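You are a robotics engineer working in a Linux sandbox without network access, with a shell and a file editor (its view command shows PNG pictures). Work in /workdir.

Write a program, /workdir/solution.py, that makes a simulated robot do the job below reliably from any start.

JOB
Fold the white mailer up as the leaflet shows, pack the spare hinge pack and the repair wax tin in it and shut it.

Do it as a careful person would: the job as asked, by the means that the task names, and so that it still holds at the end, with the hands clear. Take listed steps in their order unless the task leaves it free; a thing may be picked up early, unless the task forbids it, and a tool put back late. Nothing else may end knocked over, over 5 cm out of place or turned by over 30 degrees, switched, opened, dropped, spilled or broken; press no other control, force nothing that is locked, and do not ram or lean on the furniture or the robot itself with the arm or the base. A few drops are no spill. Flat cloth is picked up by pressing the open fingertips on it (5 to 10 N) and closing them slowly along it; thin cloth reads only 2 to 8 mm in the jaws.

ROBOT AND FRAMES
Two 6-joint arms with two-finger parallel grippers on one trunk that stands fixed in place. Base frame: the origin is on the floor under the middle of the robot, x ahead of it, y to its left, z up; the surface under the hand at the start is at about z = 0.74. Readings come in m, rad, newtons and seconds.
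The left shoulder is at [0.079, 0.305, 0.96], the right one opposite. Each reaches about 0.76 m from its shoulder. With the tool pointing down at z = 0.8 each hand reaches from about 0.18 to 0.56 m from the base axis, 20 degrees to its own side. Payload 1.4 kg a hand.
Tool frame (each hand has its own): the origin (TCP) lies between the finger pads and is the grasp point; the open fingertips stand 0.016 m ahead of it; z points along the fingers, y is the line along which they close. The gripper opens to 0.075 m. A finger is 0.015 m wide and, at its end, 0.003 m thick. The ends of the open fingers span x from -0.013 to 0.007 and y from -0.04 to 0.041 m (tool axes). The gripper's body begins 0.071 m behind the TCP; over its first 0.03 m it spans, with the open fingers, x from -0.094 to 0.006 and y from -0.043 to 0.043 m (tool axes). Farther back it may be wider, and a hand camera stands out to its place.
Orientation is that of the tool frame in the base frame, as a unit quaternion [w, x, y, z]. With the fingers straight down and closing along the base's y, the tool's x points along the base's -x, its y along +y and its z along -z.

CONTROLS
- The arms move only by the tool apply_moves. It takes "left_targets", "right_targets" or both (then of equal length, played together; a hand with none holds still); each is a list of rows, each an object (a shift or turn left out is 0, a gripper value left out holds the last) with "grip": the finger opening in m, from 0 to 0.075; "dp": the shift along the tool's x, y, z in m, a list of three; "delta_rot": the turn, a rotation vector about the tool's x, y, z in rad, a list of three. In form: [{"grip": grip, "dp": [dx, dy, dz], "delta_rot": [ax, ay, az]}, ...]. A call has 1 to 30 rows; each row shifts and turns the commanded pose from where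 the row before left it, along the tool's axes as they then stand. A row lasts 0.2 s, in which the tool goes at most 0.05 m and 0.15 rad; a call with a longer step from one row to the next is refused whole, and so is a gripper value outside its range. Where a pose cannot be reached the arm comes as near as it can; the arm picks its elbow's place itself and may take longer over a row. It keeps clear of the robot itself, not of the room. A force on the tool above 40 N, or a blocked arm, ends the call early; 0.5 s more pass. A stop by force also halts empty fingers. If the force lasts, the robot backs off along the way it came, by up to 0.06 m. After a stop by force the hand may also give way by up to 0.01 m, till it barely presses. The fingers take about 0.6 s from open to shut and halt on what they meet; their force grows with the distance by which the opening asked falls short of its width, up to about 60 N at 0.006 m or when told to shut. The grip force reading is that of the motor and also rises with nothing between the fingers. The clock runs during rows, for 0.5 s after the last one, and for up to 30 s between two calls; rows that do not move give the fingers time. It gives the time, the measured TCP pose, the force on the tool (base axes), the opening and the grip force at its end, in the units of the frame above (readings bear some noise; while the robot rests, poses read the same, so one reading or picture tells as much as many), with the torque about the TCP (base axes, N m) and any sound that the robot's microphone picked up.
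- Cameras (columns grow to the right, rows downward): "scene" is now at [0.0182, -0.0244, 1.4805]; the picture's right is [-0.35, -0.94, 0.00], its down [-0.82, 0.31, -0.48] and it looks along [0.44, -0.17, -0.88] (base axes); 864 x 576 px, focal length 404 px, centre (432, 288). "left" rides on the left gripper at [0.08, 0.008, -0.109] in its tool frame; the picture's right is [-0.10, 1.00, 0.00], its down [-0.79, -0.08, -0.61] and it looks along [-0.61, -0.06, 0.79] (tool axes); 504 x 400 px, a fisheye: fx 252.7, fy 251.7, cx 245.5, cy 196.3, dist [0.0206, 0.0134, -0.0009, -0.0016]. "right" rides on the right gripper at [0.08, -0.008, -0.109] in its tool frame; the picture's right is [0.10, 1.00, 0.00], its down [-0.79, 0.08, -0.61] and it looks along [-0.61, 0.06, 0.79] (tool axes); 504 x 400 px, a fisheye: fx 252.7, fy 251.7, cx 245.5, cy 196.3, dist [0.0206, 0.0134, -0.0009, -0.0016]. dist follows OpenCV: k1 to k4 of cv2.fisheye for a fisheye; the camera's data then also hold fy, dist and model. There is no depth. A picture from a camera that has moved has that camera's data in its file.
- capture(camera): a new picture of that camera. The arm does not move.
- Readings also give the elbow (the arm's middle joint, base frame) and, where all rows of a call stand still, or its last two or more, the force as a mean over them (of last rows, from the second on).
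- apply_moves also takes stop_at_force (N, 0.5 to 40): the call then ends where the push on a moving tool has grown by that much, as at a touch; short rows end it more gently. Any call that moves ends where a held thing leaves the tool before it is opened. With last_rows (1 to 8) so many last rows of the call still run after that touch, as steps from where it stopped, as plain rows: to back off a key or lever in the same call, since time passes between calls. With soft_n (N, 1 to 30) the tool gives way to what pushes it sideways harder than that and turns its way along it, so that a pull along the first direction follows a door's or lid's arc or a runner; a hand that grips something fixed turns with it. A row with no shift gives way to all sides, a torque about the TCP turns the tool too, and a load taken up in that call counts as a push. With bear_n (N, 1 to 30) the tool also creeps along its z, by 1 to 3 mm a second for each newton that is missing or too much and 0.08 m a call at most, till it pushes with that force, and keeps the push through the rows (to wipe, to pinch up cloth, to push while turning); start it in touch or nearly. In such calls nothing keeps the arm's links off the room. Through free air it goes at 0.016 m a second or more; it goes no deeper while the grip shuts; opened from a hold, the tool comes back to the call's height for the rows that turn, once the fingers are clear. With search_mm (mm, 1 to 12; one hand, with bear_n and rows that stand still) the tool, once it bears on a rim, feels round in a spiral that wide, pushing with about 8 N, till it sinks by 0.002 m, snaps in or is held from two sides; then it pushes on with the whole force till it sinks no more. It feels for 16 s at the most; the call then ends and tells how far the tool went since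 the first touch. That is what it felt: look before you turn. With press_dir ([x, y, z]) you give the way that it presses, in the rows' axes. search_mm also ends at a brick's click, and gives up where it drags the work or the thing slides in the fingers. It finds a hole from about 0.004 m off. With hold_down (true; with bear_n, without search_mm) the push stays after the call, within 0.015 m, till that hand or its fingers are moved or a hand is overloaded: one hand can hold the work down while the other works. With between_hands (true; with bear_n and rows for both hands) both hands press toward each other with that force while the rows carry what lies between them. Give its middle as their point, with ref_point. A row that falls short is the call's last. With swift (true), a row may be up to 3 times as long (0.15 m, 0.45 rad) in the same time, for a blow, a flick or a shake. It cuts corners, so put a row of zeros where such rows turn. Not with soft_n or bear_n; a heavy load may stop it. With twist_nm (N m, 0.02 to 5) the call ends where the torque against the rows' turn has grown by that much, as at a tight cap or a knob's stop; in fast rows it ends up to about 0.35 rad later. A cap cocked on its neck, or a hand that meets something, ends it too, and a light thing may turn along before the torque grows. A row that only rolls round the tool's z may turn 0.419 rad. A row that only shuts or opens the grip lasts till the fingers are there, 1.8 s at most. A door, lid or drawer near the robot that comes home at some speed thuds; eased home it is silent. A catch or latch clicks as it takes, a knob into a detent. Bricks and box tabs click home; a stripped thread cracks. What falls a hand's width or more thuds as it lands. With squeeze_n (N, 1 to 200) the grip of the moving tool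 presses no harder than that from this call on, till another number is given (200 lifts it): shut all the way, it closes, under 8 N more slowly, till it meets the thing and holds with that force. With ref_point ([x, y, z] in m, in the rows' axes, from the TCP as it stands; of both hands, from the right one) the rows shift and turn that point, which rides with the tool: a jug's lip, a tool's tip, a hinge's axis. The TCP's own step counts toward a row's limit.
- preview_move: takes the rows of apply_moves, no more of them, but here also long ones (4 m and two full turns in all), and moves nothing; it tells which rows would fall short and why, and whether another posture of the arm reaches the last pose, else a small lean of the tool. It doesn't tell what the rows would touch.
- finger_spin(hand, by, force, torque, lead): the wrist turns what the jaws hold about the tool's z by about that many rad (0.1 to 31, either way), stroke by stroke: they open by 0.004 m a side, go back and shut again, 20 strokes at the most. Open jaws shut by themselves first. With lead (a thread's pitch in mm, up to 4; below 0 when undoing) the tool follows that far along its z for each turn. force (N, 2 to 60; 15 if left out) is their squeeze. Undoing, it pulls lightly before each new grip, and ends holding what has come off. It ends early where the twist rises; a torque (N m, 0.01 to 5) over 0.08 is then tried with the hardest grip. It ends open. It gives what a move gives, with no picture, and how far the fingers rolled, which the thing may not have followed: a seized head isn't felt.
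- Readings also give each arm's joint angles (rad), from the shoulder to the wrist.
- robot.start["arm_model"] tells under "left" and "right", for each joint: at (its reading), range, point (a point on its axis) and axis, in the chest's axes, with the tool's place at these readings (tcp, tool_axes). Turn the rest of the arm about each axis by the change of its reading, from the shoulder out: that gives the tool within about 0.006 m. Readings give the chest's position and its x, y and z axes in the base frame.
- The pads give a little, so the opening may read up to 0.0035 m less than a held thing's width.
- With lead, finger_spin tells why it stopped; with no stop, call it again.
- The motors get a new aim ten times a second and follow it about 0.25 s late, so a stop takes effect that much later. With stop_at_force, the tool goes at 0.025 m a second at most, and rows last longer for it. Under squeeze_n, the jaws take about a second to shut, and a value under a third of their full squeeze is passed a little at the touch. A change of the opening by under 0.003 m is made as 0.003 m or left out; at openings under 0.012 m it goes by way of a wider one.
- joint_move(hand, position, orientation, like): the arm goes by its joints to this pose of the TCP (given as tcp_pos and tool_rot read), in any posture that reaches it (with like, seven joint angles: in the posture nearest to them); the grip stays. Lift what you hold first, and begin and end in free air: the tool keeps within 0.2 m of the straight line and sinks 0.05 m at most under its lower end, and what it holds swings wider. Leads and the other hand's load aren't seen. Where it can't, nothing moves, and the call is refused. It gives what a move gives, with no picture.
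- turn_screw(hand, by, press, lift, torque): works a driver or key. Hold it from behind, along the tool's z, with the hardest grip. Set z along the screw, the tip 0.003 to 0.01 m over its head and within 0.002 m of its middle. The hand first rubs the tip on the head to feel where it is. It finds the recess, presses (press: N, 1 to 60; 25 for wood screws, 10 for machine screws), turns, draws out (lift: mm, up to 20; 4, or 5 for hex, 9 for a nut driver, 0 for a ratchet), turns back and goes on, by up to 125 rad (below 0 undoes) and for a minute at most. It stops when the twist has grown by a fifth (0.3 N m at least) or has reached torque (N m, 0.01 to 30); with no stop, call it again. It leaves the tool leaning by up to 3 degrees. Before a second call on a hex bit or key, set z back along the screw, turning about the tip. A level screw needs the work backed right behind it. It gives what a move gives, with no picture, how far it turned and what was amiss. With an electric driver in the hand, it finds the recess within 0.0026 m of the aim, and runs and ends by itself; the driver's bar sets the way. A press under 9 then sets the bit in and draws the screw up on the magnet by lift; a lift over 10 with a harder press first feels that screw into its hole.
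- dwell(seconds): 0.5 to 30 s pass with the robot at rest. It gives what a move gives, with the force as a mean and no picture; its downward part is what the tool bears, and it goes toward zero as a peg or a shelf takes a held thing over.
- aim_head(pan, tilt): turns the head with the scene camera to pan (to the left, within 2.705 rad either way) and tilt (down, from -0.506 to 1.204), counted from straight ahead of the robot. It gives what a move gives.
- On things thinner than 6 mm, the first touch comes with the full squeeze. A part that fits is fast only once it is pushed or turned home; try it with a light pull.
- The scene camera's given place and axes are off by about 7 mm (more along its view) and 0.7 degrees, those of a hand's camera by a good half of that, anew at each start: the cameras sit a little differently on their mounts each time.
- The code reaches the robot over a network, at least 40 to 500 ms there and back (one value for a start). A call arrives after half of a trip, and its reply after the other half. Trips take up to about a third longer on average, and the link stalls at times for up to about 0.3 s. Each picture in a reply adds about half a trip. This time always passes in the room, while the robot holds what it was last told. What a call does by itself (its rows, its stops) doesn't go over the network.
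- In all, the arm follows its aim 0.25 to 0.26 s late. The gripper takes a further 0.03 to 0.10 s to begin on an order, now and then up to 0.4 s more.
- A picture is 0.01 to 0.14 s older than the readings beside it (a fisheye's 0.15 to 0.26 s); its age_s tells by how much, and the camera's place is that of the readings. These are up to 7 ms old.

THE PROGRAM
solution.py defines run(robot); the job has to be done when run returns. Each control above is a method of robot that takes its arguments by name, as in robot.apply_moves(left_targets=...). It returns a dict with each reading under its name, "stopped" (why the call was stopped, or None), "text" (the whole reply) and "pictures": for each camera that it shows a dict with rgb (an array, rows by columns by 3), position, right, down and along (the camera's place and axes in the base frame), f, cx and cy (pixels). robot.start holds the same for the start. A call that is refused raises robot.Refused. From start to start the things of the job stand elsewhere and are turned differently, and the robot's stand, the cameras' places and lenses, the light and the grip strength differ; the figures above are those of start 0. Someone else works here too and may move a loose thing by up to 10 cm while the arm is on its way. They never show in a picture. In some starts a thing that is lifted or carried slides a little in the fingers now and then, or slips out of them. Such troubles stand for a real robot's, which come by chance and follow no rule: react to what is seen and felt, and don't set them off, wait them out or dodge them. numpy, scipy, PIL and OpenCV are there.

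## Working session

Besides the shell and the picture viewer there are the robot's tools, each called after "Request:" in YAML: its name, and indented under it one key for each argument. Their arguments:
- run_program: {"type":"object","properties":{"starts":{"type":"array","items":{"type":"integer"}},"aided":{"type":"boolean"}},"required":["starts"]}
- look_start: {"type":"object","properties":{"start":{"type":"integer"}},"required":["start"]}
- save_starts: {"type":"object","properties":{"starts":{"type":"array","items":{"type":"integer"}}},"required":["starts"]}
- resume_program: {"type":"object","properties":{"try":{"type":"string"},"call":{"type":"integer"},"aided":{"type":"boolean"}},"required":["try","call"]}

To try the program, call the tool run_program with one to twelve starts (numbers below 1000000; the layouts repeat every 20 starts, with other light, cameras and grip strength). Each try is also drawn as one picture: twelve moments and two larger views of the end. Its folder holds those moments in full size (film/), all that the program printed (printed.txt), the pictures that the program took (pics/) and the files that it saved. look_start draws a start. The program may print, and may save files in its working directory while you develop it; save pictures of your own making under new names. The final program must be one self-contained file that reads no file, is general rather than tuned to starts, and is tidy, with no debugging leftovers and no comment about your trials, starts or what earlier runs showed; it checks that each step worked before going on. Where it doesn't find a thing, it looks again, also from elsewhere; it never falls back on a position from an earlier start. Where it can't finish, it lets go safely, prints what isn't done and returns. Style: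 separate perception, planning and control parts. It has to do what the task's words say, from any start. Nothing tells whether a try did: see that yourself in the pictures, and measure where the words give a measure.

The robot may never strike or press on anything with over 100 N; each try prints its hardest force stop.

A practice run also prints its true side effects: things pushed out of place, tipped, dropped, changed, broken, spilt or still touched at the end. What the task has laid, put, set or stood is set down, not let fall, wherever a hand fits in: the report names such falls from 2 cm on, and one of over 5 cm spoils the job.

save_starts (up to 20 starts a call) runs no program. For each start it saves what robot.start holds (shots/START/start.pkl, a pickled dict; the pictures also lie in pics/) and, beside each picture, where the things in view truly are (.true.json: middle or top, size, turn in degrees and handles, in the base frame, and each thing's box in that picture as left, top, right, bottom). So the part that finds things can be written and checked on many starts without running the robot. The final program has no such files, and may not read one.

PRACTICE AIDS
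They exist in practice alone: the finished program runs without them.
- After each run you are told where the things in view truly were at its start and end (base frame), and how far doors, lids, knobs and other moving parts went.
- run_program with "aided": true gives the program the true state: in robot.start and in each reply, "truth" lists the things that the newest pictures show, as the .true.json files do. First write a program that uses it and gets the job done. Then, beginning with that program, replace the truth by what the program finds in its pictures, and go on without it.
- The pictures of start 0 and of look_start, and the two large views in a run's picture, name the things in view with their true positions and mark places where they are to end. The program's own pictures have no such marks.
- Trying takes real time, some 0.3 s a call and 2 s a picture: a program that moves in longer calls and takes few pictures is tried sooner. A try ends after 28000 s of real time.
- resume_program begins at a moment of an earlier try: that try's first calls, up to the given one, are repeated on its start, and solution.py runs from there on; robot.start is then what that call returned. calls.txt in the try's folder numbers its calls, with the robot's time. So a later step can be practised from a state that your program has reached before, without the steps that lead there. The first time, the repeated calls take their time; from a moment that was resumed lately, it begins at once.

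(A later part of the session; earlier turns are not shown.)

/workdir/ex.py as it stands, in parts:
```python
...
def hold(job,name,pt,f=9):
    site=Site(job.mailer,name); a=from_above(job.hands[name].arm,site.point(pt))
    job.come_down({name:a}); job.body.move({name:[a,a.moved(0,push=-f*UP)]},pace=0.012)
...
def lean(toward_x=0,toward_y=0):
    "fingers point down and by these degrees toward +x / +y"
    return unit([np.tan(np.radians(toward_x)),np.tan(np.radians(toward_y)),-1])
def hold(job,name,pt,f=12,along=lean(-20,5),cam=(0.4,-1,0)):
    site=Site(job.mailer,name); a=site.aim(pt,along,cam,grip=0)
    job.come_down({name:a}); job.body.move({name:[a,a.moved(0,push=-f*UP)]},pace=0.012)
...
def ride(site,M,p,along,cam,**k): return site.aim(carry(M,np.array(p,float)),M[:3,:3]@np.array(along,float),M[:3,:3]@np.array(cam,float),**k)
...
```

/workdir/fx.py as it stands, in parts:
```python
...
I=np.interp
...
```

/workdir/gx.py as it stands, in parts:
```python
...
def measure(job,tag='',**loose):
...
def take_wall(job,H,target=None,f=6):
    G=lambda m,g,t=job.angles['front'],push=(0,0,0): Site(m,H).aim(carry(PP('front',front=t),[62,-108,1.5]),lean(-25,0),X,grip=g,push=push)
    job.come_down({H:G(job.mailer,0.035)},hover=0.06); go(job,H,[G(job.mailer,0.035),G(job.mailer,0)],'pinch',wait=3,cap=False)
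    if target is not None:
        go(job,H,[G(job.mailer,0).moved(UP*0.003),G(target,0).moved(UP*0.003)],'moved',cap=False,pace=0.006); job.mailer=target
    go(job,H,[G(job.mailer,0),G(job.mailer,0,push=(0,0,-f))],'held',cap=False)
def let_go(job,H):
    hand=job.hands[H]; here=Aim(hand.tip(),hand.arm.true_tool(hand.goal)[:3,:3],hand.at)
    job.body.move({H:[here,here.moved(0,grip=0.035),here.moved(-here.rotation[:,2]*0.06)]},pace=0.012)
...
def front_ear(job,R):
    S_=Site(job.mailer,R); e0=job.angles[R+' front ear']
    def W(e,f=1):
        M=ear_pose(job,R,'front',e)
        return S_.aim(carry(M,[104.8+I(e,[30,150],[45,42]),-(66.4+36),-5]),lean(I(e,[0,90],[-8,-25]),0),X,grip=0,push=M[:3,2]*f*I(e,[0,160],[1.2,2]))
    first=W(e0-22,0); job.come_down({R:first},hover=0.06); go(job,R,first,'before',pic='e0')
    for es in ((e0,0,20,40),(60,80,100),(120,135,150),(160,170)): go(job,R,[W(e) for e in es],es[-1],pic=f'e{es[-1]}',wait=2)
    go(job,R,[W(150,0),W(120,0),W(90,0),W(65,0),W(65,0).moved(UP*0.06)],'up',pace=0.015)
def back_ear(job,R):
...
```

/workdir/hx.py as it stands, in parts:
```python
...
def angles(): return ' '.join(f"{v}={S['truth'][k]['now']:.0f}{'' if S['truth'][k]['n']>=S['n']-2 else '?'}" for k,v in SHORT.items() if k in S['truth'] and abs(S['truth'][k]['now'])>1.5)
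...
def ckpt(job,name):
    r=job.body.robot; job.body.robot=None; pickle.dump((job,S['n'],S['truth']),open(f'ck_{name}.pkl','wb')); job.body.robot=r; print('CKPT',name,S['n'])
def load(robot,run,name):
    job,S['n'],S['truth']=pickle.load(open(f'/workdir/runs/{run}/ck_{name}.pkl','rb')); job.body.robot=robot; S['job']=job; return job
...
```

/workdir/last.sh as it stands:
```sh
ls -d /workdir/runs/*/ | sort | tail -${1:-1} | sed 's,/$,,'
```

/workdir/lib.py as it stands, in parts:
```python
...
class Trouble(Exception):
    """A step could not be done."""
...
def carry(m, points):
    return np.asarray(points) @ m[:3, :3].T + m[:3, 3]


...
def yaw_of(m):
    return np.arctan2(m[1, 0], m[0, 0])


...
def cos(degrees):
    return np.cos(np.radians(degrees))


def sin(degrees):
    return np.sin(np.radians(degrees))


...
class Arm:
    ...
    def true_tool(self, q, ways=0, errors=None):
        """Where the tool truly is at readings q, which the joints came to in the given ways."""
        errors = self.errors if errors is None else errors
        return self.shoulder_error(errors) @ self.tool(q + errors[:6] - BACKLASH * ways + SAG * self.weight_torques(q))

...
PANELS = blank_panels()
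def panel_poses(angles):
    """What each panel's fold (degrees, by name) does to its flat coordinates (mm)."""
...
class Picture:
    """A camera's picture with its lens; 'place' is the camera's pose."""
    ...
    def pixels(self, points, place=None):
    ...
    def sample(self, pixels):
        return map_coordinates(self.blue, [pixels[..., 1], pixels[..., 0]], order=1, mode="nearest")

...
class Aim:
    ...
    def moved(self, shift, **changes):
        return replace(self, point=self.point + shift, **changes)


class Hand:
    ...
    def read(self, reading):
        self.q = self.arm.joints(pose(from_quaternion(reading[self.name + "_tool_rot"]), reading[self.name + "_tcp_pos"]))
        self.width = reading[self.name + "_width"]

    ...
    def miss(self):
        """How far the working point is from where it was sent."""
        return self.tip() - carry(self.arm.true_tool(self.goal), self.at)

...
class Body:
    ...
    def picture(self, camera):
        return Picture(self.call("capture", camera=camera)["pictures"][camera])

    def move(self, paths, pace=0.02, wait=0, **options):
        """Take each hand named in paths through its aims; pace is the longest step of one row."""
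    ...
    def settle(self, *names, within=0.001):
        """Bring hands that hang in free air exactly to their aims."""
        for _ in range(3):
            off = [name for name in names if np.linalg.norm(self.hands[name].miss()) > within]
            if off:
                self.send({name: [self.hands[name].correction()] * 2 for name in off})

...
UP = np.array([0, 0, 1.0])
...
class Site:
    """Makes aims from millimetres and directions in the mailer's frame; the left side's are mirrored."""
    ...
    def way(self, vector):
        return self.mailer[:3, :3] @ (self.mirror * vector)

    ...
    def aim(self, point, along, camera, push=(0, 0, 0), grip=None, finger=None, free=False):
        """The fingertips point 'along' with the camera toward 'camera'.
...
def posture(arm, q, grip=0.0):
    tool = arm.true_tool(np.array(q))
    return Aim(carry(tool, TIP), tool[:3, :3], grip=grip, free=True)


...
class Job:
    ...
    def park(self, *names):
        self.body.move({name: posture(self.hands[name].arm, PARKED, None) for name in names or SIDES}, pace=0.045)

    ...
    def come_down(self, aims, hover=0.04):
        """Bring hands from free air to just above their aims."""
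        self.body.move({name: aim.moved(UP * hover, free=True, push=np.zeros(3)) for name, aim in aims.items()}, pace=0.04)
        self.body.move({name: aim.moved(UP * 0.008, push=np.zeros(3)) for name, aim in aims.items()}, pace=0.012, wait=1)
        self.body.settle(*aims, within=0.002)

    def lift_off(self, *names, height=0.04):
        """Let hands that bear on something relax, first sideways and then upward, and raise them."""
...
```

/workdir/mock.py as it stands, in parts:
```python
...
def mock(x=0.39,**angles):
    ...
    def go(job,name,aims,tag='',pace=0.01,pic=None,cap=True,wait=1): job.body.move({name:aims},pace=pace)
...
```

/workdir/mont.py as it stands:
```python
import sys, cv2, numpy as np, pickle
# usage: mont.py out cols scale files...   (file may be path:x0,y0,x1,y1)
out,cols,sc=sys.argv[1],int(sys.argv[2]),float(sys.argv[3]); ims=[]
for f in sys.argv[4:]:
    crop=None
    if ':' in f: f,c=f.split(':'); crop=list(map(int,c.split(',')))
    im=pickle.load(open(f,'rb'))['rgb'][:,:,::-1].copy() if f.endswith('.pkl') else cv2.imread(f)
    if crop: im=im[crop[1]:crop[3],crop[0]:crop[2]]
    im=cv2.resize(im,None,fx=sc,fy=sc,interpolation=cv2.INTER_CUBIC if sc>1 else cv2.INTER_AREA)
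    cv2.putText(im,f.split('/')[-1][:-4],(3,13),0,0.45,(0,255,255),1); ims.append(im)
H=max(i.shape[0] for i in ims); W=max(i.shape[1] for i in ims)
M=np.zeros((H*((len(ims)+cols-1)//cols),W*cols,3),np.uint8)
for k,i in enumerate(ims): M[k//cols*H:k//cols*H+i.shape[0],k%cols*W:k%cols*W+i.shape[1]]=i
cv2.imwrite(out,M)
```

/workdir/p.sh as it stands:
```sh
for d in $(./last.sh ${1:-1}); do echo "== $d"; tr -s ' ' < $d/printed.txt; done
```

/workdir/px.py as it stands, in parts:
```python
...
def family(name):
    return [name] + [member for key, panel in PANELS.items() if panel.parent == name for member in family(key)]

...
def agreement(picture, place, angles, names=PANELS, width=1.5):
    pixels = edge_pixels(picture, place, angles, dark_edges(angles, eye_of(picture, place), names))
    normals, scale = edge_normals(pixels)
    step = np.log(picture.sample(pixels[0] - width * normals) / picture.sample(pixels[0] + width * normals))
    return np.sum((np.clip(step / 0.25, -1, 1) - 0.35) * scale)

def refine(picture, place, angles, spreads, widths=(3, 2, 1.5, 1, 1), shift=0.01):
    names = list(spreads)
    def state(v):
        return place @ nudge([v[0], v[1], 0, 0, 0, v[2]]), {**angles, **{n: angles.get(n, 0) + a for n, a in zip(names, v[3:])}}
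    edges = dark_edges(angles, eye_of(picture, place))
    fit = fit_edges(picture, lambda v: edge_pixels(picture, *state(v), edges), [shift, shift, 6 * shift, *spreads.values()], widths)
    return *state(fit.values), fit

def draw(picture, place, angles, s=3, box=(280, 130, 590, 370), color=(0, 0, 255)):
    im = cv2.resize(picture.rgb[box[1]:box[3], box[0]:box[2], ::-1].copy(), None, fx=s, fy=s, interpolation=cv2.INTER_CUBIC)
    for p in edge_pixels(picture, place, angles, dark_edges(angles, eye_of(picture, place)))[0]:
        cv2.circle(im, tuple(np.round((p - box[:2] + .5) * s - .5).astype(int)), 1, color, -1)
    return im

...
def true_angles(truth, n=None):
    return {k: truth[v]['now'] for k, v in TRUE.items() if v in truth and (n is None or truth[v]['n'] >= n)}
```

```bash
cd /workdir && cat > tmp/t3.py <<'E'
import sys,pickle,time; sys.path.insert(0,'/workdir')
from px import *
d=pickle.load(open('/workdir/runs/046_start11/m251.pkl','rb')); P=Picture(d); P.place=d['head']
A=true_angles(d['truth']); T=dict(A)
pl,A,f=refine(P,d['mailer'],A,{k:10 for k in A}); pl,A,f=refine(P,pl,A,{k:10 for k in A},(1.5,1,1)); print(f.matched.mean(),pl[:2,3],np.degrees(yaw_of(pl)))
print({k:(round(A[k]),T[k]) for k in A})
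n='right front ear'
for names in (family(n),PANELS): print([(a,round(agreement(P,pl,{**A,n:a},names,2))) for a in range(-20,130,6)])
b=(380,200,580,350)
cv2.imwrite('/workdir/tmp/a.png',np.hstack([draw(P,pl,A,4,b),cv2.resize(P.rgb[b[1]:b[3],b[0]:b[2],::-1].copy(),None,fx=4,fy=4,interpolation=cv2.INTER_CUBIC)]))
E
python tmp/t3.py
```

```text
0.8767857142857143 [ 0.38755049 -0.00093577] -89.77386336625287
{'front': (88, 90.4), 'back': (74, 73.9), 'lid': (-1, 1.0), 'tuck': (0, -0.0), 'right front ear': (96, 95.9), 'right back ear': (93, 92.1), 'right outer': (0, 0.1), 'right top': (1, 1.2), 'right inner': (2, 0.8), 'right wing': (2, 1.4), 'left front ear': (-25, -25.3), 'left back ear': (-9, -9.2), 'left outer': (0, 0.1), 'left top': (1, -0.4), 'left inner': (1, 0.3), 'left wing': (2, 0.9)}
[(-20, -7), (-14, -4), (-8, 1), (-2, 3), (4, 2), (10, 0), (16, -1), (22, -1), (28, -1), (34, -1), (40, -1), (46, 0), (52, 0), (58, 0), (64, 1), (70, -5), (76, -5), (82, -5), (88, -4), (94, 1), (100, 1), (106, -3), (112, -4), (118, -4), (124, -4)]
[(-20, 118), (-14, 120), (-8, 126), (-2, 131), (4, 131), (10, 129), (16, 128), (22, 128), (28, 128), (34, 128), (40, 128), (46, 128), (52, 129), (58, 129), (64, 129), (70, 124), (76, 123), (82, 124), (88, 124), (94, 129), (100, 130), (106, 126), (112, 125), (118, 125), (124, 125)]
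```

View /workdir/tmp/a.png

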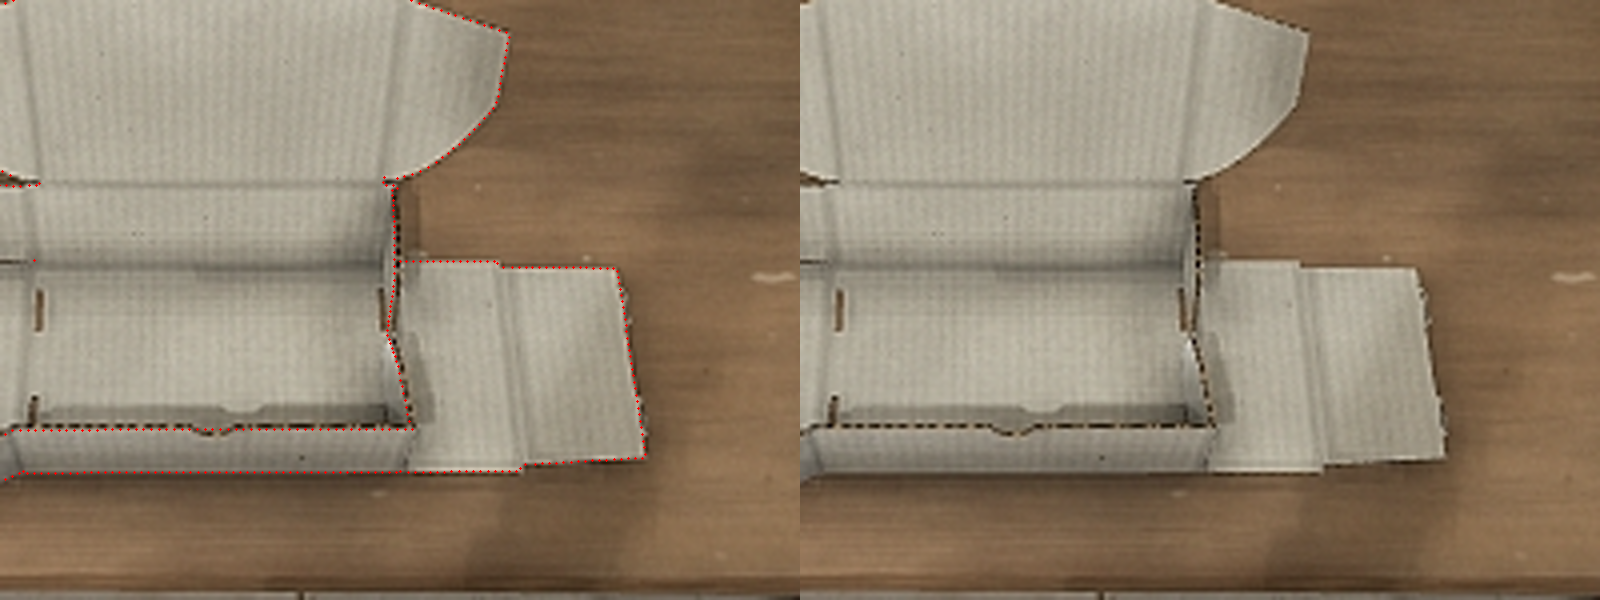

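```bash
cd /workdir
python - <<'E'
s=open('/workdir/px.py').read()
s=s.replace("""    step = np.log(picture.sample(pixels[0] - width * normals) / picture.sample(pixels[0] + width * normals))
""","""    step = np.max([np.log(picture.sample(pixels[0] + (o - 1.5) * normals) / picture.sample(pixels[0] + (o + 0.8) * normals)) for o in (-0.7, 0, 0.7)], axis=0)
""")
open('/workdir/px.py','w').write(s)
E
cat >> gx.py <<'E'
def side_pry(job,R):
    S_=Site(job.mailer,R); c=(108.3,0,1.5); N=5
    A=lambda p,push=(0,0,0),a=0: S_.aim(p,lean(-10,I(a,[10,40],[0,12])),-Y,push=push,grip=0.07,finger=X)
    first=A((250.5,0,0)); job.come_down({R:first})
    go(job,R,[first,first.moved(0,push=-2.5*UP)],'touch',pace=0.005,cap=False)
    go(job,R,A((244.3,0,0),(-N,0,-2)),'in',pace=0.004,cap=False)
    go(job,R,A((244.3,0,0.5),(-N,0,0)),'in',pace=0.004,cap=False)
    for As in ((3,6,10),(15,20,30),(40,50)):
        path=[]
        for a in As:
            d=X*cos(a)+Z*sin(a); t=-X*sin(a)+Z*cos(a)
            path.append(A(arc(c,X,136,a)-0.5*Z,-d*N*I(a,[25,50],[1,0.6])+1.5*t,a))
        go(job,R,path,a,pace=0.008,pic=f'p{a}')
    go(job,R,[A((205,0,118),a=50),A((250,0,100),a=50),A((335,0,100),a=50)],'off',pace=0.015)
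def side_roll(job,R):
    S_=Site(job.mailer,R)
    def U(a,f=1):
        M=PP('right inner',right_outer=a)
        return S_.aim(carry(M,[I(a,[20,60],[232,226]),0,-6]),lean(I(a,[20,90],[-40,-8]),I(a,[20,60],[12,24])),-Y,grip=0.07,finger=-X,push=M[:3,2]*1.5*f)
    def V(p,f=1):
        M=PP('right inner',right_outer=90,right_top=p/2,right_inner=p/2); P=carry(M,[226,0,-I(p,[0,70],[6,0])])
        return S_.aim(P,lean(I(p,[0,60],[-8,0]),24),-Y,grip=min(0.07,(I(p,[90,150,180],[128,113,110])-P[0])/1000) if p>90 else 0.07,finger=-X,push=M[:3,2]*f*I(p,[0,80,110,150],[3,4,3,0]))
    first=U(12,0); go(job,R,[first.moved(S_.way((0.035,0,0.012))),first],'under',pace=0.015,pic='u')
    for As in ((25,40,55),(70,80,90)): go(job,R,[U(a) for a in As],As[-1],pic=f'u{As[-1]}')
    for Ps in ((15,30,45),(60,75,90),(105,120),(135,150),(160,),(170,),(180,)): go(job,R,[V(p) for p in Ps],Ps[-1],pic=f'v{Ps[-1]}',pace=0.008)
    last=V(180); go(job,R,replace(S_.aim((105,0,20),lean(0,24),-Y),grip=0),'pinch',wait=3,pic='pinch')
    opened=S_.aim((105,0,20),lean(0,24),-Y,grip=0.03); go(job,R,opened,'open',wait=2,pic='open')
    go(job,R,opened.moved(-opened.rotation[:,2]*0.07),'up',pace=0.015)
E
cat > tmp/t4.py <<'E'
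import sys; sys.path.insert(0,'/workdir')
from mock import *
for b in (74,88):
    job=mock(0.39,front=88,back=b,right_front_ear=92,left_front_ear=92,right_back_ear=92,left_back_ear=92)
    hold(job,'left',(40,0,3),18,along=lean(-25,22),cam=-Y)
    IGN.update(('ri',)); side_pry(job,'right'); side_roll(job,'right')
    job.lift_off('left',height=0.08); job.park()
E
python tmp/t4.py
```

```text
   hold:17 come_down:794 | l:lfe=7(body@2/3) l:lbe=8(f68@2/3)
   hold:17 | l:lfe=-1(body@0/6) l:lbe=3(f68@0/6)
   side_roll:64 | rfloor=-8
   side_roll:65 | rfloor=2
   side_roll:66 | r:rfe=5(f38@0/1)
   side_roll:66 | r:rfe=4(f38@0/1) r:rbe=9(f38@0/1)
   side_roll:66 | r:rfe=-2(f38@0/1) r:rbe=5(f38@0/1)
   side_roll:67 | r:rfe=-7(f38@0/1) r:rbe=3(f38@0/1)
   side_roll:68 | r:rfe=1(f38@0/2) r:rbe=6(f38@0/2)
   lift_off:804 | l:lfe=-1(body@0/12) l:lbe=2(f68@0/12)
   hold:17 come_down:793 | l:lw=-7(f68@10/13) l:L=2(body@11/13)
   hold:17 come_down:794 | l:lfe=7(body@2/3) l:lbe=11(f68@2/3)
   hold:17 | l:lfe=-1(body@0/6) l:lbe=6(f68@0/6)
   side_pry:54 | r:rw=8(f68@2/7)
   side_pry:54 | r:rw=11(f68@0/6)
   side_roll:64 | rfloor=-8
   side_roll:65 | rfloor=2
   side_roll:66 | r:rfe=5(f38@0/1)
   side_roll:66 | r:rfe=4(f38@0/1)
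   side_roll:66 | r:rfe=-2(f38@0/1)
   side_roll:67 | r:rfe=-7(f38@0/1)
   side_roll:68 | r:rfe=1(f38@0/2)
   lift_off:804 | l:lfe=-1(body@0/12) l:lbe=5(f68@0/12)
   park:747 | l:L=9(body@0/13) l:T=8(body@0/13) l:lw=1(f68@1/13)
```

```bash
cd /workdir && python - <<'E'
s=open('/workdir/gx.py').read()
s=s.replace("-Y,grip=0.07,finger=-X,push=M[:3,2]*1.5*f)","-Y,grip=I(a,[45,80],[0,0.07]),finger=-X,push=M[:3,2]*1.5*f)")
s=s.replace("first=U(12,0); go(job,R,[first.moved(S_.way((0.035,0,0.012))),first]","first=U(14,0); go(job,R,[first.moved(S_.way((0.045,0,0.05))),first.moved(S_.way((0.04,0,0.0))),first]")
s+='''
READY=(0.4,0,1.9,1.2,1.57,0)
def reach(job,H,a,back=0.09):
    free=a.moved(-a.rotation[:,2]*back,free=True,push=np.zeros(3))
    job.body.move({H:[posture(job.hands[H].arm,READY,None),free]},pace=0.04)
    job.body.move({H:a.moved(-a.rotation[:,2]*0.008,push=np.zeros(3))},pace=0.012,wait=1); job.body.settle(H,within=0.002)
def leave(job,H,back=0.09):
    hand=job.hands[H]; here=Aim(hand.tip(),hand.arm.true_tool(hand.goal)[:3,:3],hand.at)
    job.body.move({H:[here,here.moved(-here.rotation[:,2]*back)]},pace=0.015)
    job.body.move({H:[posture(hand.arm,READY,None),posture(hand.arm,PARKED,None)]},pace=0.04)
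def hold_base(job,H,f=18):
    a=Site(job.mailer,H).aim((48,5,3),lean(-12,24),-Y,grip=0); reach(job,H,a); job.body.move({H:[a,a.moved(0,push=-f*UP)]},pace=0.012)
'''
open('/workdir/gx.py','w').write(s)
E
cat > tmp/t4.py <<'E'
import sys; sys.path.insert(0,'/workdir')
from mock import *
for b in (88,):
    job=mock(0.39,front=88,back=b,right_front_ear=92,left_front_ear=92,right_back_ear=92,left_back_ear=92)
    hold_base(job,'left')
    IGN.update(('ri','rfe','rbe')); side_pry(job,'right'); side_roll(job,'right')
    leave(job,'right',0.02); leave(job,'left')
E
python tmp/t4.py
cat > solution.py <<'E'
import sys; sys.path.insert(0,'/workdir')
from gx import *
@guard
def run(robot):
    job=load(robot,'046_start11','ears1'); job.angles['right front ear']=96
    ears={f'{s}_{w}_ear':(-60,120) for s in SIDES for w in ('front','back')}
    take_wall(job,'right'); back_ear(job,'left'); front_ear(job,'left')
    let_go(job,'right'); job.park(); measure(job,**ears); ckpt(job,'ears')
    hold_base(job,'left'); side_pry(job,'right'); ckpt(job,'pried'); side_roll(job,'right'); leave(job,'right',0.02); leave(job,'left'); st(job,'end',name='end'); ckpt(job,'side1')
E
```

```text
   hold_base:81 | l:lfe=11(body@0/6)
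   side_pry:54 | r:rw=8(f68@2/7)
   side_pry:54 | r:rw=11(f68@0/6)
   leave:78 | l:lfe=11(body@0/11)
```

Request:
resume_program:
  try: "046_start11"
  call: 251
  aided: true

```text
start 11: the program ran to its end; ended at 627 s after 79 calls; force stops 0; side effects: spares box is still touched; spares box right roll is still touched; spares box right inner is still touched; picture: runs/047_start11/film.png
truly, at the start (base frame, m): white mailer middle [0.395, 0.06, 0.741], turned -97.0 degrees; spare hinge pack middle [0.352, 0.373, 0.75], turned -128.0 degrees; white mailer inside top [0.399, 0.06, 0.743], turned -97.0 degrees; repair wax tin middle [0.491, -0.223, 0.749], turned -63.0 degrees; white mailer left front ear middle [0.315, 0.207, 0.741], turned to -0.0 degrees (shut 90.0, open 0.0); white mailer front wall middle [0.297, 0.073, 0.741], turned to 0.0 degrees (shut 90.0, open 0.0); white mailer left outer wall middle [0.413, 0.2, 0.741], turned to 0.0 degrees (shut 90.0, open 0.0); white mailer left wall top middle [0.418, 0.236, 0.741], turned to 0.0 degrees (shut 90.0, open 0.0); white mailer left inner wall middle [0.422, 0.271, 0.741], turned to 0.0 degrees (shut 90.0, open 0.0); white mailer left back ear middle [0.509, 0.181, 0.741], turned to 0.0 degrees (shut 90.0, open 0.0); white mailer right front ear middle [0.28, -0.061, 0.741], turned to -0.0 degrees (shut 90.0, open 0.0); white mailer back wall middle [0.493, 0.048, 0.741], turned to -0.0 degrees (shut 90.0, open 0.0); white mailer right outer wall middle [0.376, -0.079, 0.741], turned to 0.0 degrees (shut 90.0, open 0.0); white mailer right inner wall middle [0.367, -0.15, 0.741], turned to 0.0 degrees (shut 90.0, open 0.0); white mailer right wall top middle [0.372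, -0.115, 0.741], turned to 0.0 degrees (shut 90.0, open 0.0); white mailer right back ear middle [0.474, -0.086, 0.741], turned to 0.0 degrees (shut 90.0, open 0.0)
truly, at the end (base frame, m): white mailer middle [0.387, -0.006, 0.741], turned -91.0 degrees; spare hinge pack middle [0.416, 0.424, 0.75], turned -124.0 degrees; white mailer inside top [0.391, -0.007, 0.743], turned -91.0 degrees; repair wax tin middle [0.403, -0.443, 0.749], turned -94.0 degrees; white mailer right wall top middle [0.384, -0.127, 0.809], turned to 21.8 degrees (shut 90.0, open 0.0); white mailer right inner wall middle [0.385, -0.095, 0.809], turned to 84.2 degrees (shut 90.0, open 0.0); white mailer right front ear middle [0.347, -0.108, 0.773], turned to 95.9 degrees (shut 90.0, open 0.0); white mailer left front ear middle [0.351, 0.096, 0.773], turned to 96.4 degrees (shut 90.0, open 0.0); white mailer right outer wall middle [0.384, -0.121, 0.774], turned to 78.3 degrees (shut 90.0, open 0.0); white mailer left back ear middle [0.432, 0.095, 0.778], turned to 94.4 degrees (shut 90.0, open 0.0); white mailer front wall middle [0.319, -0.005, 0.774], turned to 88.6 degrees (shut 90.0, open 0.0); white mailer left outer wall middle [0.389, 0.134, 0.742], turned to 0.0 degrees (shut 90.0, open 0.0); white mailer back wall middle [0.46, -0.008, 0.773], turned to 78.2 degrees (shut 90.0, open 0.0); white mailer left wall top middle [0.39, 0.17, 0.742], turned to -0.4 degrees (shut 90.0, open 0.0); white mailer right lid wing middle [0.476, -0.13, 0.87], turned to 1.4 degrees (shut 90.0, open 0.0); white mailer lid middle [0.479, -0.008, 0.869], turned to 0.7 degrees (shut 90.0, open 0.0)
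truly, parts that move: white mailer left front ear turns from 90 (shut) to 0 (open) degrees: -0 at the start, -25.3 to 172 on the way, 96.4 at the end; white mailer front wall turns from 90 (shut) to 0 (open) degrees: 0 at the start, 0 to 90.5 on the way, 88.6 at the end; white mailer left outer wall turns from 90 (shut) to 0 (open) degrees: 0 at the start, 0 to 0.1 on the way, 0 at the end; white mailer left wall top turns from 90 (shut) to 0 (open) degrees: 0 at the start, -0.4 to 0 on the way, -0.4 at the end; white mailer left inner wall turns from 90 (shut) to 0 (open) degrees: 0 at the start, 0 to 0.3 on the way, 0.3 at the end; white mailer left back ear turns from 90 (shut) to 0 (open) degrees: 0 at the start, -9.2 to 172 on the way, 94.4 at the end; white mailer right front ear turns from 90 (shut) to 0 (open) degrees: -0 at the start, -20.7 to 172 on the way, 95.9 at the end; white mailer back wall turns from 90 (shut) to 0 (open) degrees: -0 at the start, -0 to 84.3 on the way, 78.2 at the end
```

```bash
cd /workdir && sh p.sh
```

```text
== /workdir/runs/047_start11
254 pinch F[1.1,1.1,6.5] R[62,-69,42]m[0,-1,-1]w2.5 | 
255 held F[1.3,1.2,10.7] R[63,-69,41]m[1,-1,-2]w2.5 | 
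258 before F[0.6,-0.1,2.0] L[-147,101,7]m[-2,0,0] | F=90 B=74 lfe=-25? lbe=-9 rfe=96 rbe=92 @384,-5,742,-90
260 45 F[-1.5,4.1,-1.8] L[-145,40,21]m[0,-4,-1] | F=90 B=77 lfe=-25 lbe=47 rfe=96 rbe=92 @384,-5,742,-89
262 100 F[0.6,2.8,-2.5] L[-100,29,30]m[5,3,3] | F=90 B=78 lfe=-25 lbe=106 rfe=96 rbe=92 @384,-5,742,-89
264 150 F[-2.8,-3.7,1.5] L[-62,52,28]m[6,7,6] | F=90 B=74 lfe=-25 lbe=159 rfe=96 rbe=92 @384,-5,742,-90
266 168 F[-2.0,-5.3,1.9] L[-58,63,24]m[4,6,5] | F=90 B=70 lfe=-25 lbe=172 rfe=96 rbe=92 @384,-5,742,-90
268 up F[1.4,3.0,-1.8] L[-174,11,79]m[0,1,2] | F=90 B=70 lfe=-25 lbe=94 rfe=96 rbe=92 @384,-5,742,-90
275 before F[-0.8,-0.5,2.3] L[-131,-106,36]m[-2,-1,0] | F=90 B=70 lfe=-25 lbe=94 rfe=96 rbe=92 @384,-5,742,-90
277 40 F[-1.7,-4.7,1.2] L[-139,-46,40]m[4,-3,2] | F=90 B=70 lfe=43 lbe=94 rfe=96 rbe=92 @387,-7,742,-91
279 100 F[-3.5,-3.9,1.2] L[-102,-28,41]m[1,-5,2] | F=90 B=70 lfe=112 lbe=94 rfe=96 rbe=92 @387,-7,742,-91
281 150 F[0.7,5.7,-0.7] L[-72,-48,39]m[0,-7,0] | F=90 B=70 lfe=167 lbe=94 rfe=96 rbe=92 @387,-7,742,-91
283 170 F[-0.6,5.4,-0.8] L[-71,-51,38]m[-7,2,0] | F=90 B=70 lfe=172 lbe=94 rfe=96 rbe=92 @386,-6,742,-91
285 up F[-1.2,-0.2,-2.0] L[-128,-27,102]m[1,3,3] | F=90 B=70 lfe=96 lbe=94 rfe=96 rbe=92 @386,-6,742,-91
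288 M 389,-1,-91.2 (true 386,-6,-91) ok0.83 F=88 B=70 rfe=-2(96) rbe=93 lbe=98
CKPT ears 288
295 touch F[-0.5,1.1,8.7] R[249,-1,0]m[-1,-1,0]w70.3 | 
296 in F[7.4,-5.8,5.3] R[241,0,0]m[-3,0,0]w71.0 | 
297 in F[6.2,-2.9,3.2] R[241,0,1]m[-3,0,0]w71.0 | 
299 10 F[5.6,-0.2,-2.2] R[239,1,23]m[-4,1,-2]w71.0 | F=89 B=70 lfe=96 lbe=94 rfe=96 rbe=92 ro=6 rt=5 ri=5 @387,-6,741,-91
301 30 F[2.7,4.2,-1.0] R[219,0,68]m[-7,0,-1]w70.8 | F=89 B=70 lfe=96 lbe=94 rfe=96 rbe=92 ro=19 rt=14 ri=13 @387,-6,741,-91
303 50 F[2.0,1.0,-2.7] R[189,1,102]m[-6,1,-3]w70.6 | F=89 B=70 lfe=96 lbe=94 rfe=96 rbe=92 ro=41 rt=12 ri=11 @387,-6,741,-91
305 off F[-0.4,-3.3,-0.6] R[336,0,99]m[1,0,-1]w70.6 | F=89 B=70 lfe=96 lbe=94 rfe=96 rbe=92 ro=41 @387,-6,741,-91
CKPT pried 305
307 under F[3.8,2.6,-1.7] R[236,-5,19]m[5,-5,-6] | F=89 B=70 lfe=96 lbe=94 rfe=96 rbe=92 ro=13 @387,-6,741,-91
309 55 F[1.2,3.9,1.1] R[181,3,96]m[-1,3,2]w19.9 | F=89 B=70 lfe=96 lbe=94 rfe=96 rbe=92 ro=49 rt=9 ri=8 @387,-6,741,-91
311 90 F[3.8,-2.7,0.5] R[113,2,120]m[-3,2,1]w69.9 | F=89 B=70 lfe=96 lbe=94 rfe=96 rbe=92 ro=86 rt=6 ri=6 @387,-6,741,-91
313 45 F[5.2,-2.5,1.2] R[74,1,105]m[-2,1,-3]w69.9 | F=89 B=70 lfe=96 lbe=94 rfe=96 rbe=96 ro=90 rt=36 ri=14 @387,-6,741,-91
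315 90 F[2.0,-0.2,9.2] R[65,-1,73]m[8,0,0]w69.9 | F=89 B=70 lfe=96 lbe=94 rfe=96 rbe=94 ro=91 rt=24 ri=73 @387,-6,741,-91
317 120 F[3.4,-4.0,19.5] R[67,0,66]m[5,0,18]w58.0 | F=89 B=71 lfe=96 lbe=94 rfe=111 rbe=93 ro=91 rt=15 ri=90 @387,-6,741,-91
319 150 F[3.2,-9.3,29.8] R[72,0,62]m[-6,0,33]w39.7 | F=89 B=72 lfe=96 lbe=94 rfe=110 rbe=92 ro=91 rt=9 ri=100 @387,-6,741,-91
321 160 F[4.1,-10.3,32.1] R[79,0,59]m[-6,0,34]w34.9 | F=89 B=72 lfe=96 lbe=94 rfe=104 rbe=91 ro=91 rt=8 ri=104 @387,-6,741,-91
323 170 F[4.9,-10.1,34.7] R[86,0,59]m[-6,0,37]w30.0 | F=89 B=73 lfe=96 lbe=94 rfe=100 rbe=91 ro=91 rt=7 ri=108 @387,-6,741,-91
325 180 F[4.2,-10.7,36.1] R[92,1,59]m[-8,1,38]w27.5 | F=89 B=74 lfe=96 lbe=94 rfe=99 rbe=91 ro=91 rt=8 ri=109 @387,-6,741,-91
327 pinch F[5.5,-12.7,36.8] R[100,1,58]m[-5,1,38]w19.9 | F=89 B=76 lfe=96 lbe=94 rfe=98 rbe=91 ro=91 rt=12 ri=116 @387,-6,741,-91
329 open F[2.8,-6.1,22.8] R[94,8,48]m[-11,8,28]w31.7 | F=89 B=78 lfe=96 lbe=94 rfe=96 rbe=91 ro=90 rt=25 ri=110 @387,-6,741,-91
 ! 330 stopped in row 5 (right hand): the held thing left the tool; the commanded pose is now the measured one
TROUBLE 330 a move was cut short: stopped in row 5 (right hand): the held thing left the tool; the commanded pose is now the measured one ['run:9', 'side_roll:69', 'go:23', 'move:613']
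 
```

```bash
cd /workdir && r=runs/047_start11; python mont.py tmp/a.png 3 3 $(for n in v45 v90 v120 v150 pinch open; do echo $r/$n.pkl:400,190,570,350; done); ls $r/film
```

```text
00_401s.png
01_472s.png
02_506s.png
03_517s.png
04_537s.png
05_545s.png
06_583s.png
07_593s.png
08_603s.png
09_610s.png
10_615s.png
11_627s.png
```

View /workdir/tmp/a.png

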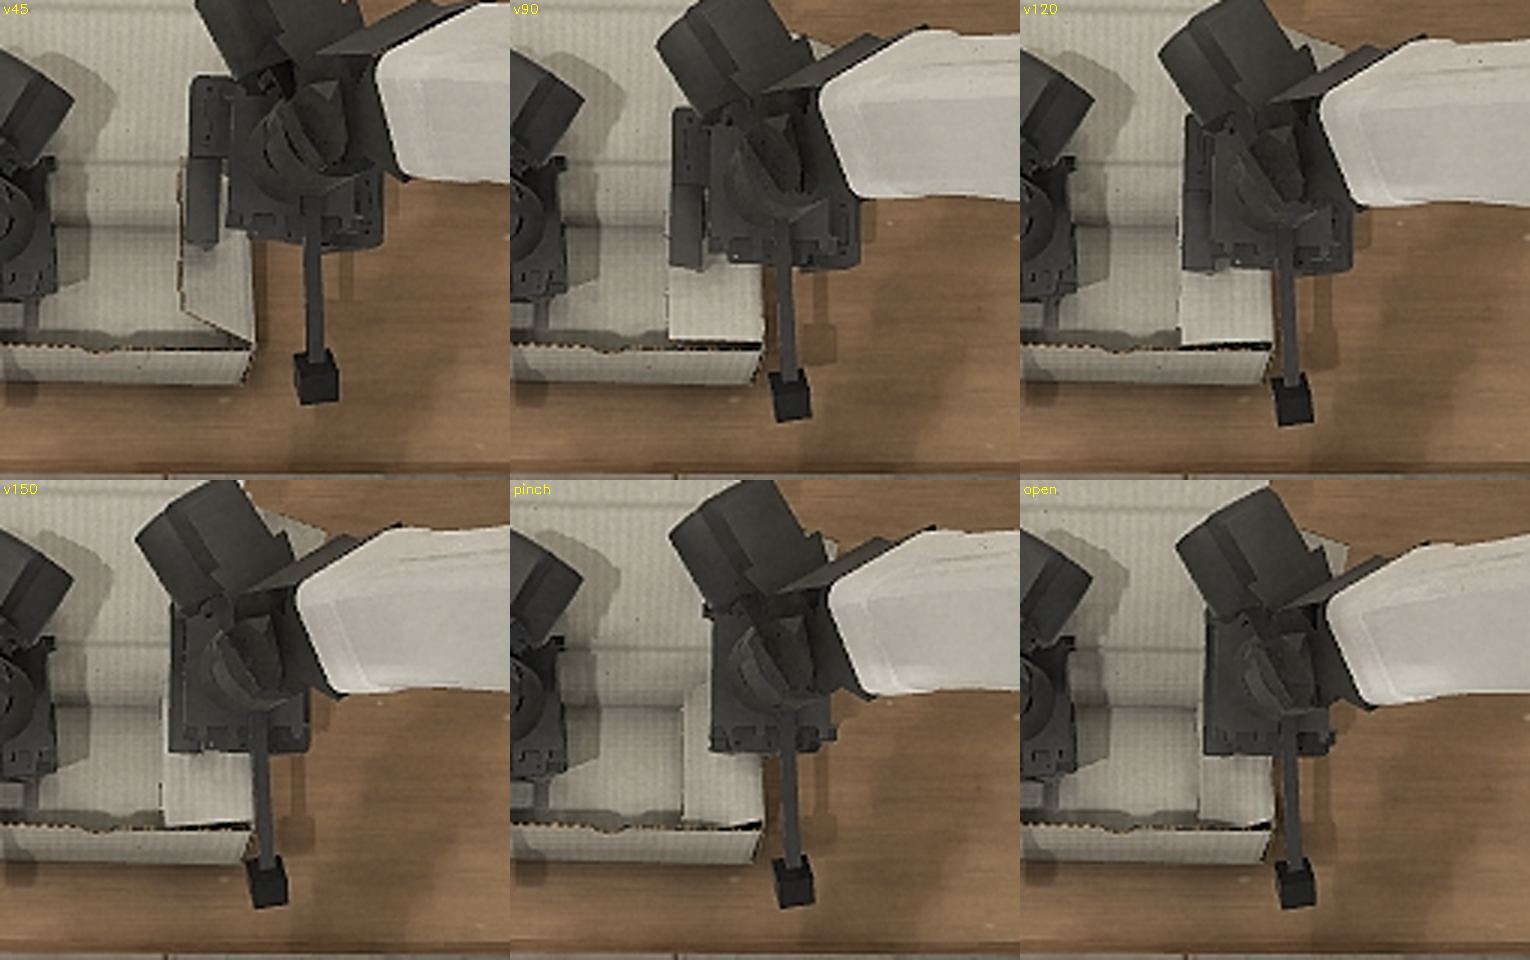

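View /workdir/runs/047_start11/film.png

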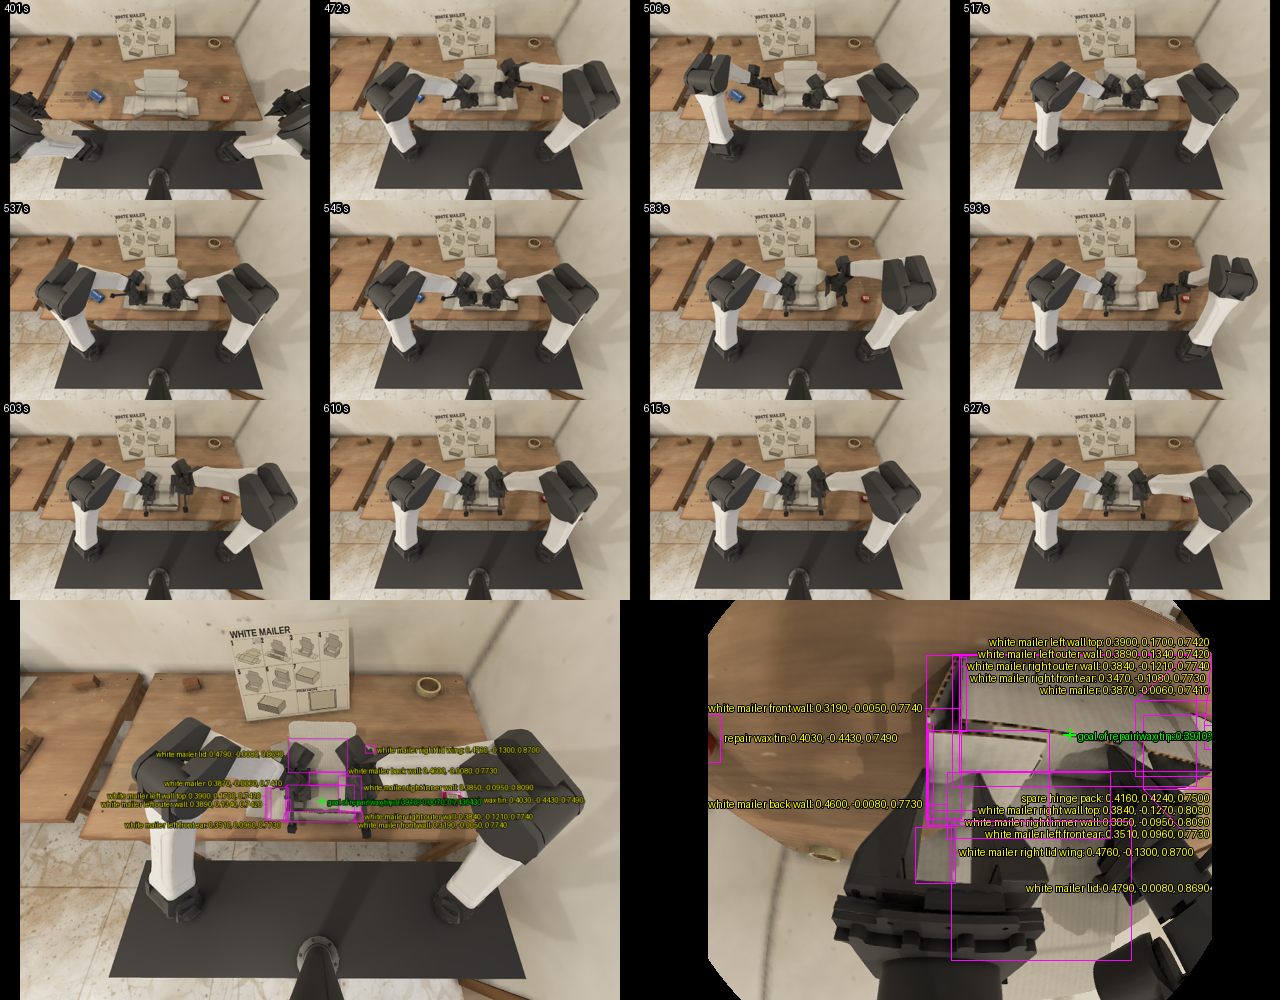

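```bash
cd /workdir
cat >> gx.py <<'E'
def hold_ear(job,H,f=14):
    S_=Site(job.mailer,H); b=job.angles['back']; e=job.angles[H+' back ear']
    def G(t,e,g,push=(0,0,0)):
        M=panel_poses({'back':t,'right back ear':e})['right back ear']
        return ride(S_,M,(104.8+47,66.4+42,1.5),(-sin(38),-cos(38),0),X,grip=g,push=push)
    reach(job,H,G(b,e,0.035),0.07); go(job,H,[G(b,e,0.035),G(b,e,0)],'pinch',wait=3,cap=False)
    go(job,H,[G((b+91)/2,91,0),G(91,90,0),G(91,90,0,(0,0,-f))],'upright',pace=0.006)
E
python - <<'E'
s=open('/workdir/gx.py').read()
s=s.replace("""(160,),(170,),(180,)): go(job,R,[V(p) for p in Ps],Ps[-1],pic=f'v{Ps[-1]}',pace=0.008)
""","""(160,),(170,),(180,)):
        go(job,R,[V(p) for p in Ps],Ps[-1],pic=f'v{Ps[-1]}',pace=0.008)
        if job.hands[R].miss()[2]>0.025: raise Trouble('jam')
""")
s=s.replace("first=U(14,0); go(job,R,[first.moved(S_.way((0.045,0,0.05))),first.moved(S_.way((0.04,0,0.0))),first]","first=U(12,0); go(job,R,[first.moved(S_.way((0.045,0,0.05))),first.moved(S_.way((0.04,0,0.0))),first]")
open('/workdir/gx.py','w').write(s)
E
cat > tmp/t4.py <<'E'
import sys; sys.path.insert(0,'/workdir')
from mock import *
for b in (70,88):
    job=mock(0.39,front=88,back=b,right_front_ear=92,left_front_ear=92,right_back_ear=92,left_back_ear=92)
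    IGN.update(('lbe',)); hold_ear(job,'left'); job.angles['back']=91; let_go(job,'left'); leave(job,'left',0.01)
E
python tmp/t4.py
cat > solution.py <<'E'
import sys; sys.path.insert(0,'/workdir')
from gx import *
@guard
def run(robot):
    job=load(robot,'047_start11','ears'); job.angles.update({'right front ear':96,'left front ear':96})
    hold_ear(job,'left'); side_pry(job,'right'); ckpt(job,'pried'); side_roll(job,'right'); leave(job,'right',0.02); let_go(job,'left'); leave(job,'left',0.01); st(job,'end',name='end'); ckpt(job,'side1')
E
```

```text
(no output)
```

Request:
resume_program:
  try: "047_start11"
  call: 288
  aided: true

```text
start 11: the program ran to its end; ended at 644 s after 51 calls; force stops 0; side effects: none; picture: runs/048_start11/film.png
truly, at the start (base frame, m): white mailer middle [0.395, 0.06, 0.741], turned -97.0 degrees; spare hinge pack middle [0.352, 0.373, 0.75], turned -128.0 degrees; white mailer inside top [0.399, 0.06, 0.743], turned -97.0 degrees; repair wax tin middle [0.491, -0.223, 0.749], turned -63.0 degrees; white mailer left front ear middle [0.315, 0.207, 0.741], turned to -0.0 degrees (shut 90.0, open 0.0); white mailer front wall middle [0.297, 0.073, 0.741], turned to 0.0 degrees (shut 90.0, open 0.0); white mailer left outer wall middle [0.413, 0.2, 0.741], turned to 0.0 degrees (shut 90.0, open 0.0); white mailer left wall top middle [0.418, 0.236, 0.741], turned to 0.0 degrees (shut 90.0, open 0.0); white mailer left inner wall middle [0.422, 0.271, 0.741], turned to 0.0 degrees (shut 90.0, open 0.0); white mailer left back ear middle [0.509, 0.181, 0.741], turned to 0.0 degrees (shut 90.0, open 0.0); white mailer right front ear middle [0.28, -0.061, 0.741], turned to -0.0 degrees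 (shut 90.0, open 0.0); white mailer back wall middle [0.493, 0.048, 0.741], turned to -0.0 degrees (shut 90.0, open 0.0); white mailer right outer wall middle [0.376, -0.079, 0.741], turned to 0.0 degrees (shut 90.0, open 0.0); white mailer right inner wall middle [0.367, -0.15, 0.741], turned to 0.0 degrees (shut 90.0, open 0.0); white mailer right wall top middle [0.372, -0.115, 0.741], turned to 0.0 degrees (shut 90.0, open 0.0); white mailer right back ear middle [0.474, -0.086, 0.741], turned to 0.0 degrees (shut 90.0, open 0.0)
truly, at the end (base frame, m): white mailer middle [0.381, 0.0, 0.741], turned -92.0 degrees; spare hinge pack middle [0.416, 0.424, 0.75], turned -124.0 degrees; white mailer inside top [0.385, 0.0, 0.743], turned -92.0 degrees; repair wax tin middle [0.403, -0.443, 0.749], turned -94.0 degrees; white mailer right inner wall middle [0.375, -0.212, 0.747], turned to -0.5 degrees (shut 90.0, open 0.0); white mailer left inner wall middle [0.386, 0.212, 0.742], turned to 0.3 degrees (shut 90.0, open 0.0); white mailer right wall top middle [0.376, -0.177, 0.746], turned to -0.9 degrees (shut 90.0, open 0.0); white mailer left wall top middle [0.385, 0.177, 0.742], turned to -0.4 degrees (shut 90.0, open 0.0); white mailer right outer wall middle [0.377, -0.141, 0.744], turned to 3.7 degrees (shut 90.0, open 0.0); white mailer right lid wing middle [0.455, -0.124, 0.872], turned to 1.3 degrees (shut 90.0, open 0.0); white mailer right front ear middle [0.341, -0.104, 0.773], turned to 89.5 degrees (shut 90.0, open 0.0)
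truly, parts that move: white mailer left front ear turns from 90 (shut) to 0 (open) degrees: -0 at the start, -25.3 to 172 on the way, 95.2 at the end; white mailer front wall turns from 90 (shut) to 0 (open) degrees: 0 at the start, 0 to 89.8 on the way, 88.6 at the end; white mailer left outer wall turns from 90 (shut) to 0 (open) degrees: 0 at the start, 0 to 5.9 on the way, 0.5 at the end; white mailer left wall top turns from 90 (shut) to 0 (open) degrees: 0 at the start, -0.4 to 0 on the way, -0.4 at the end; white mailer left inner wall turns from 90 (shut) to 0 (open) degrees: 0 at the start, 0 to 0.3 on the way, 0.3 at the end; white mailer left back ear turns from 90 (shut) to 0 (open) degrees: 0 at the start, -9.2 to 172 on the way, 90.8 at the end; white mailer right front ear turns from 90 (shut) to 0 (open) degrees: -0 at the start, -0 to 95.9 on the way, 89.5 at the end; white mailer back wall turns from 90 (shut) to 0 (open) degrees: -0 at the start, -0 to 92 on the way, 84.7 at the end
```

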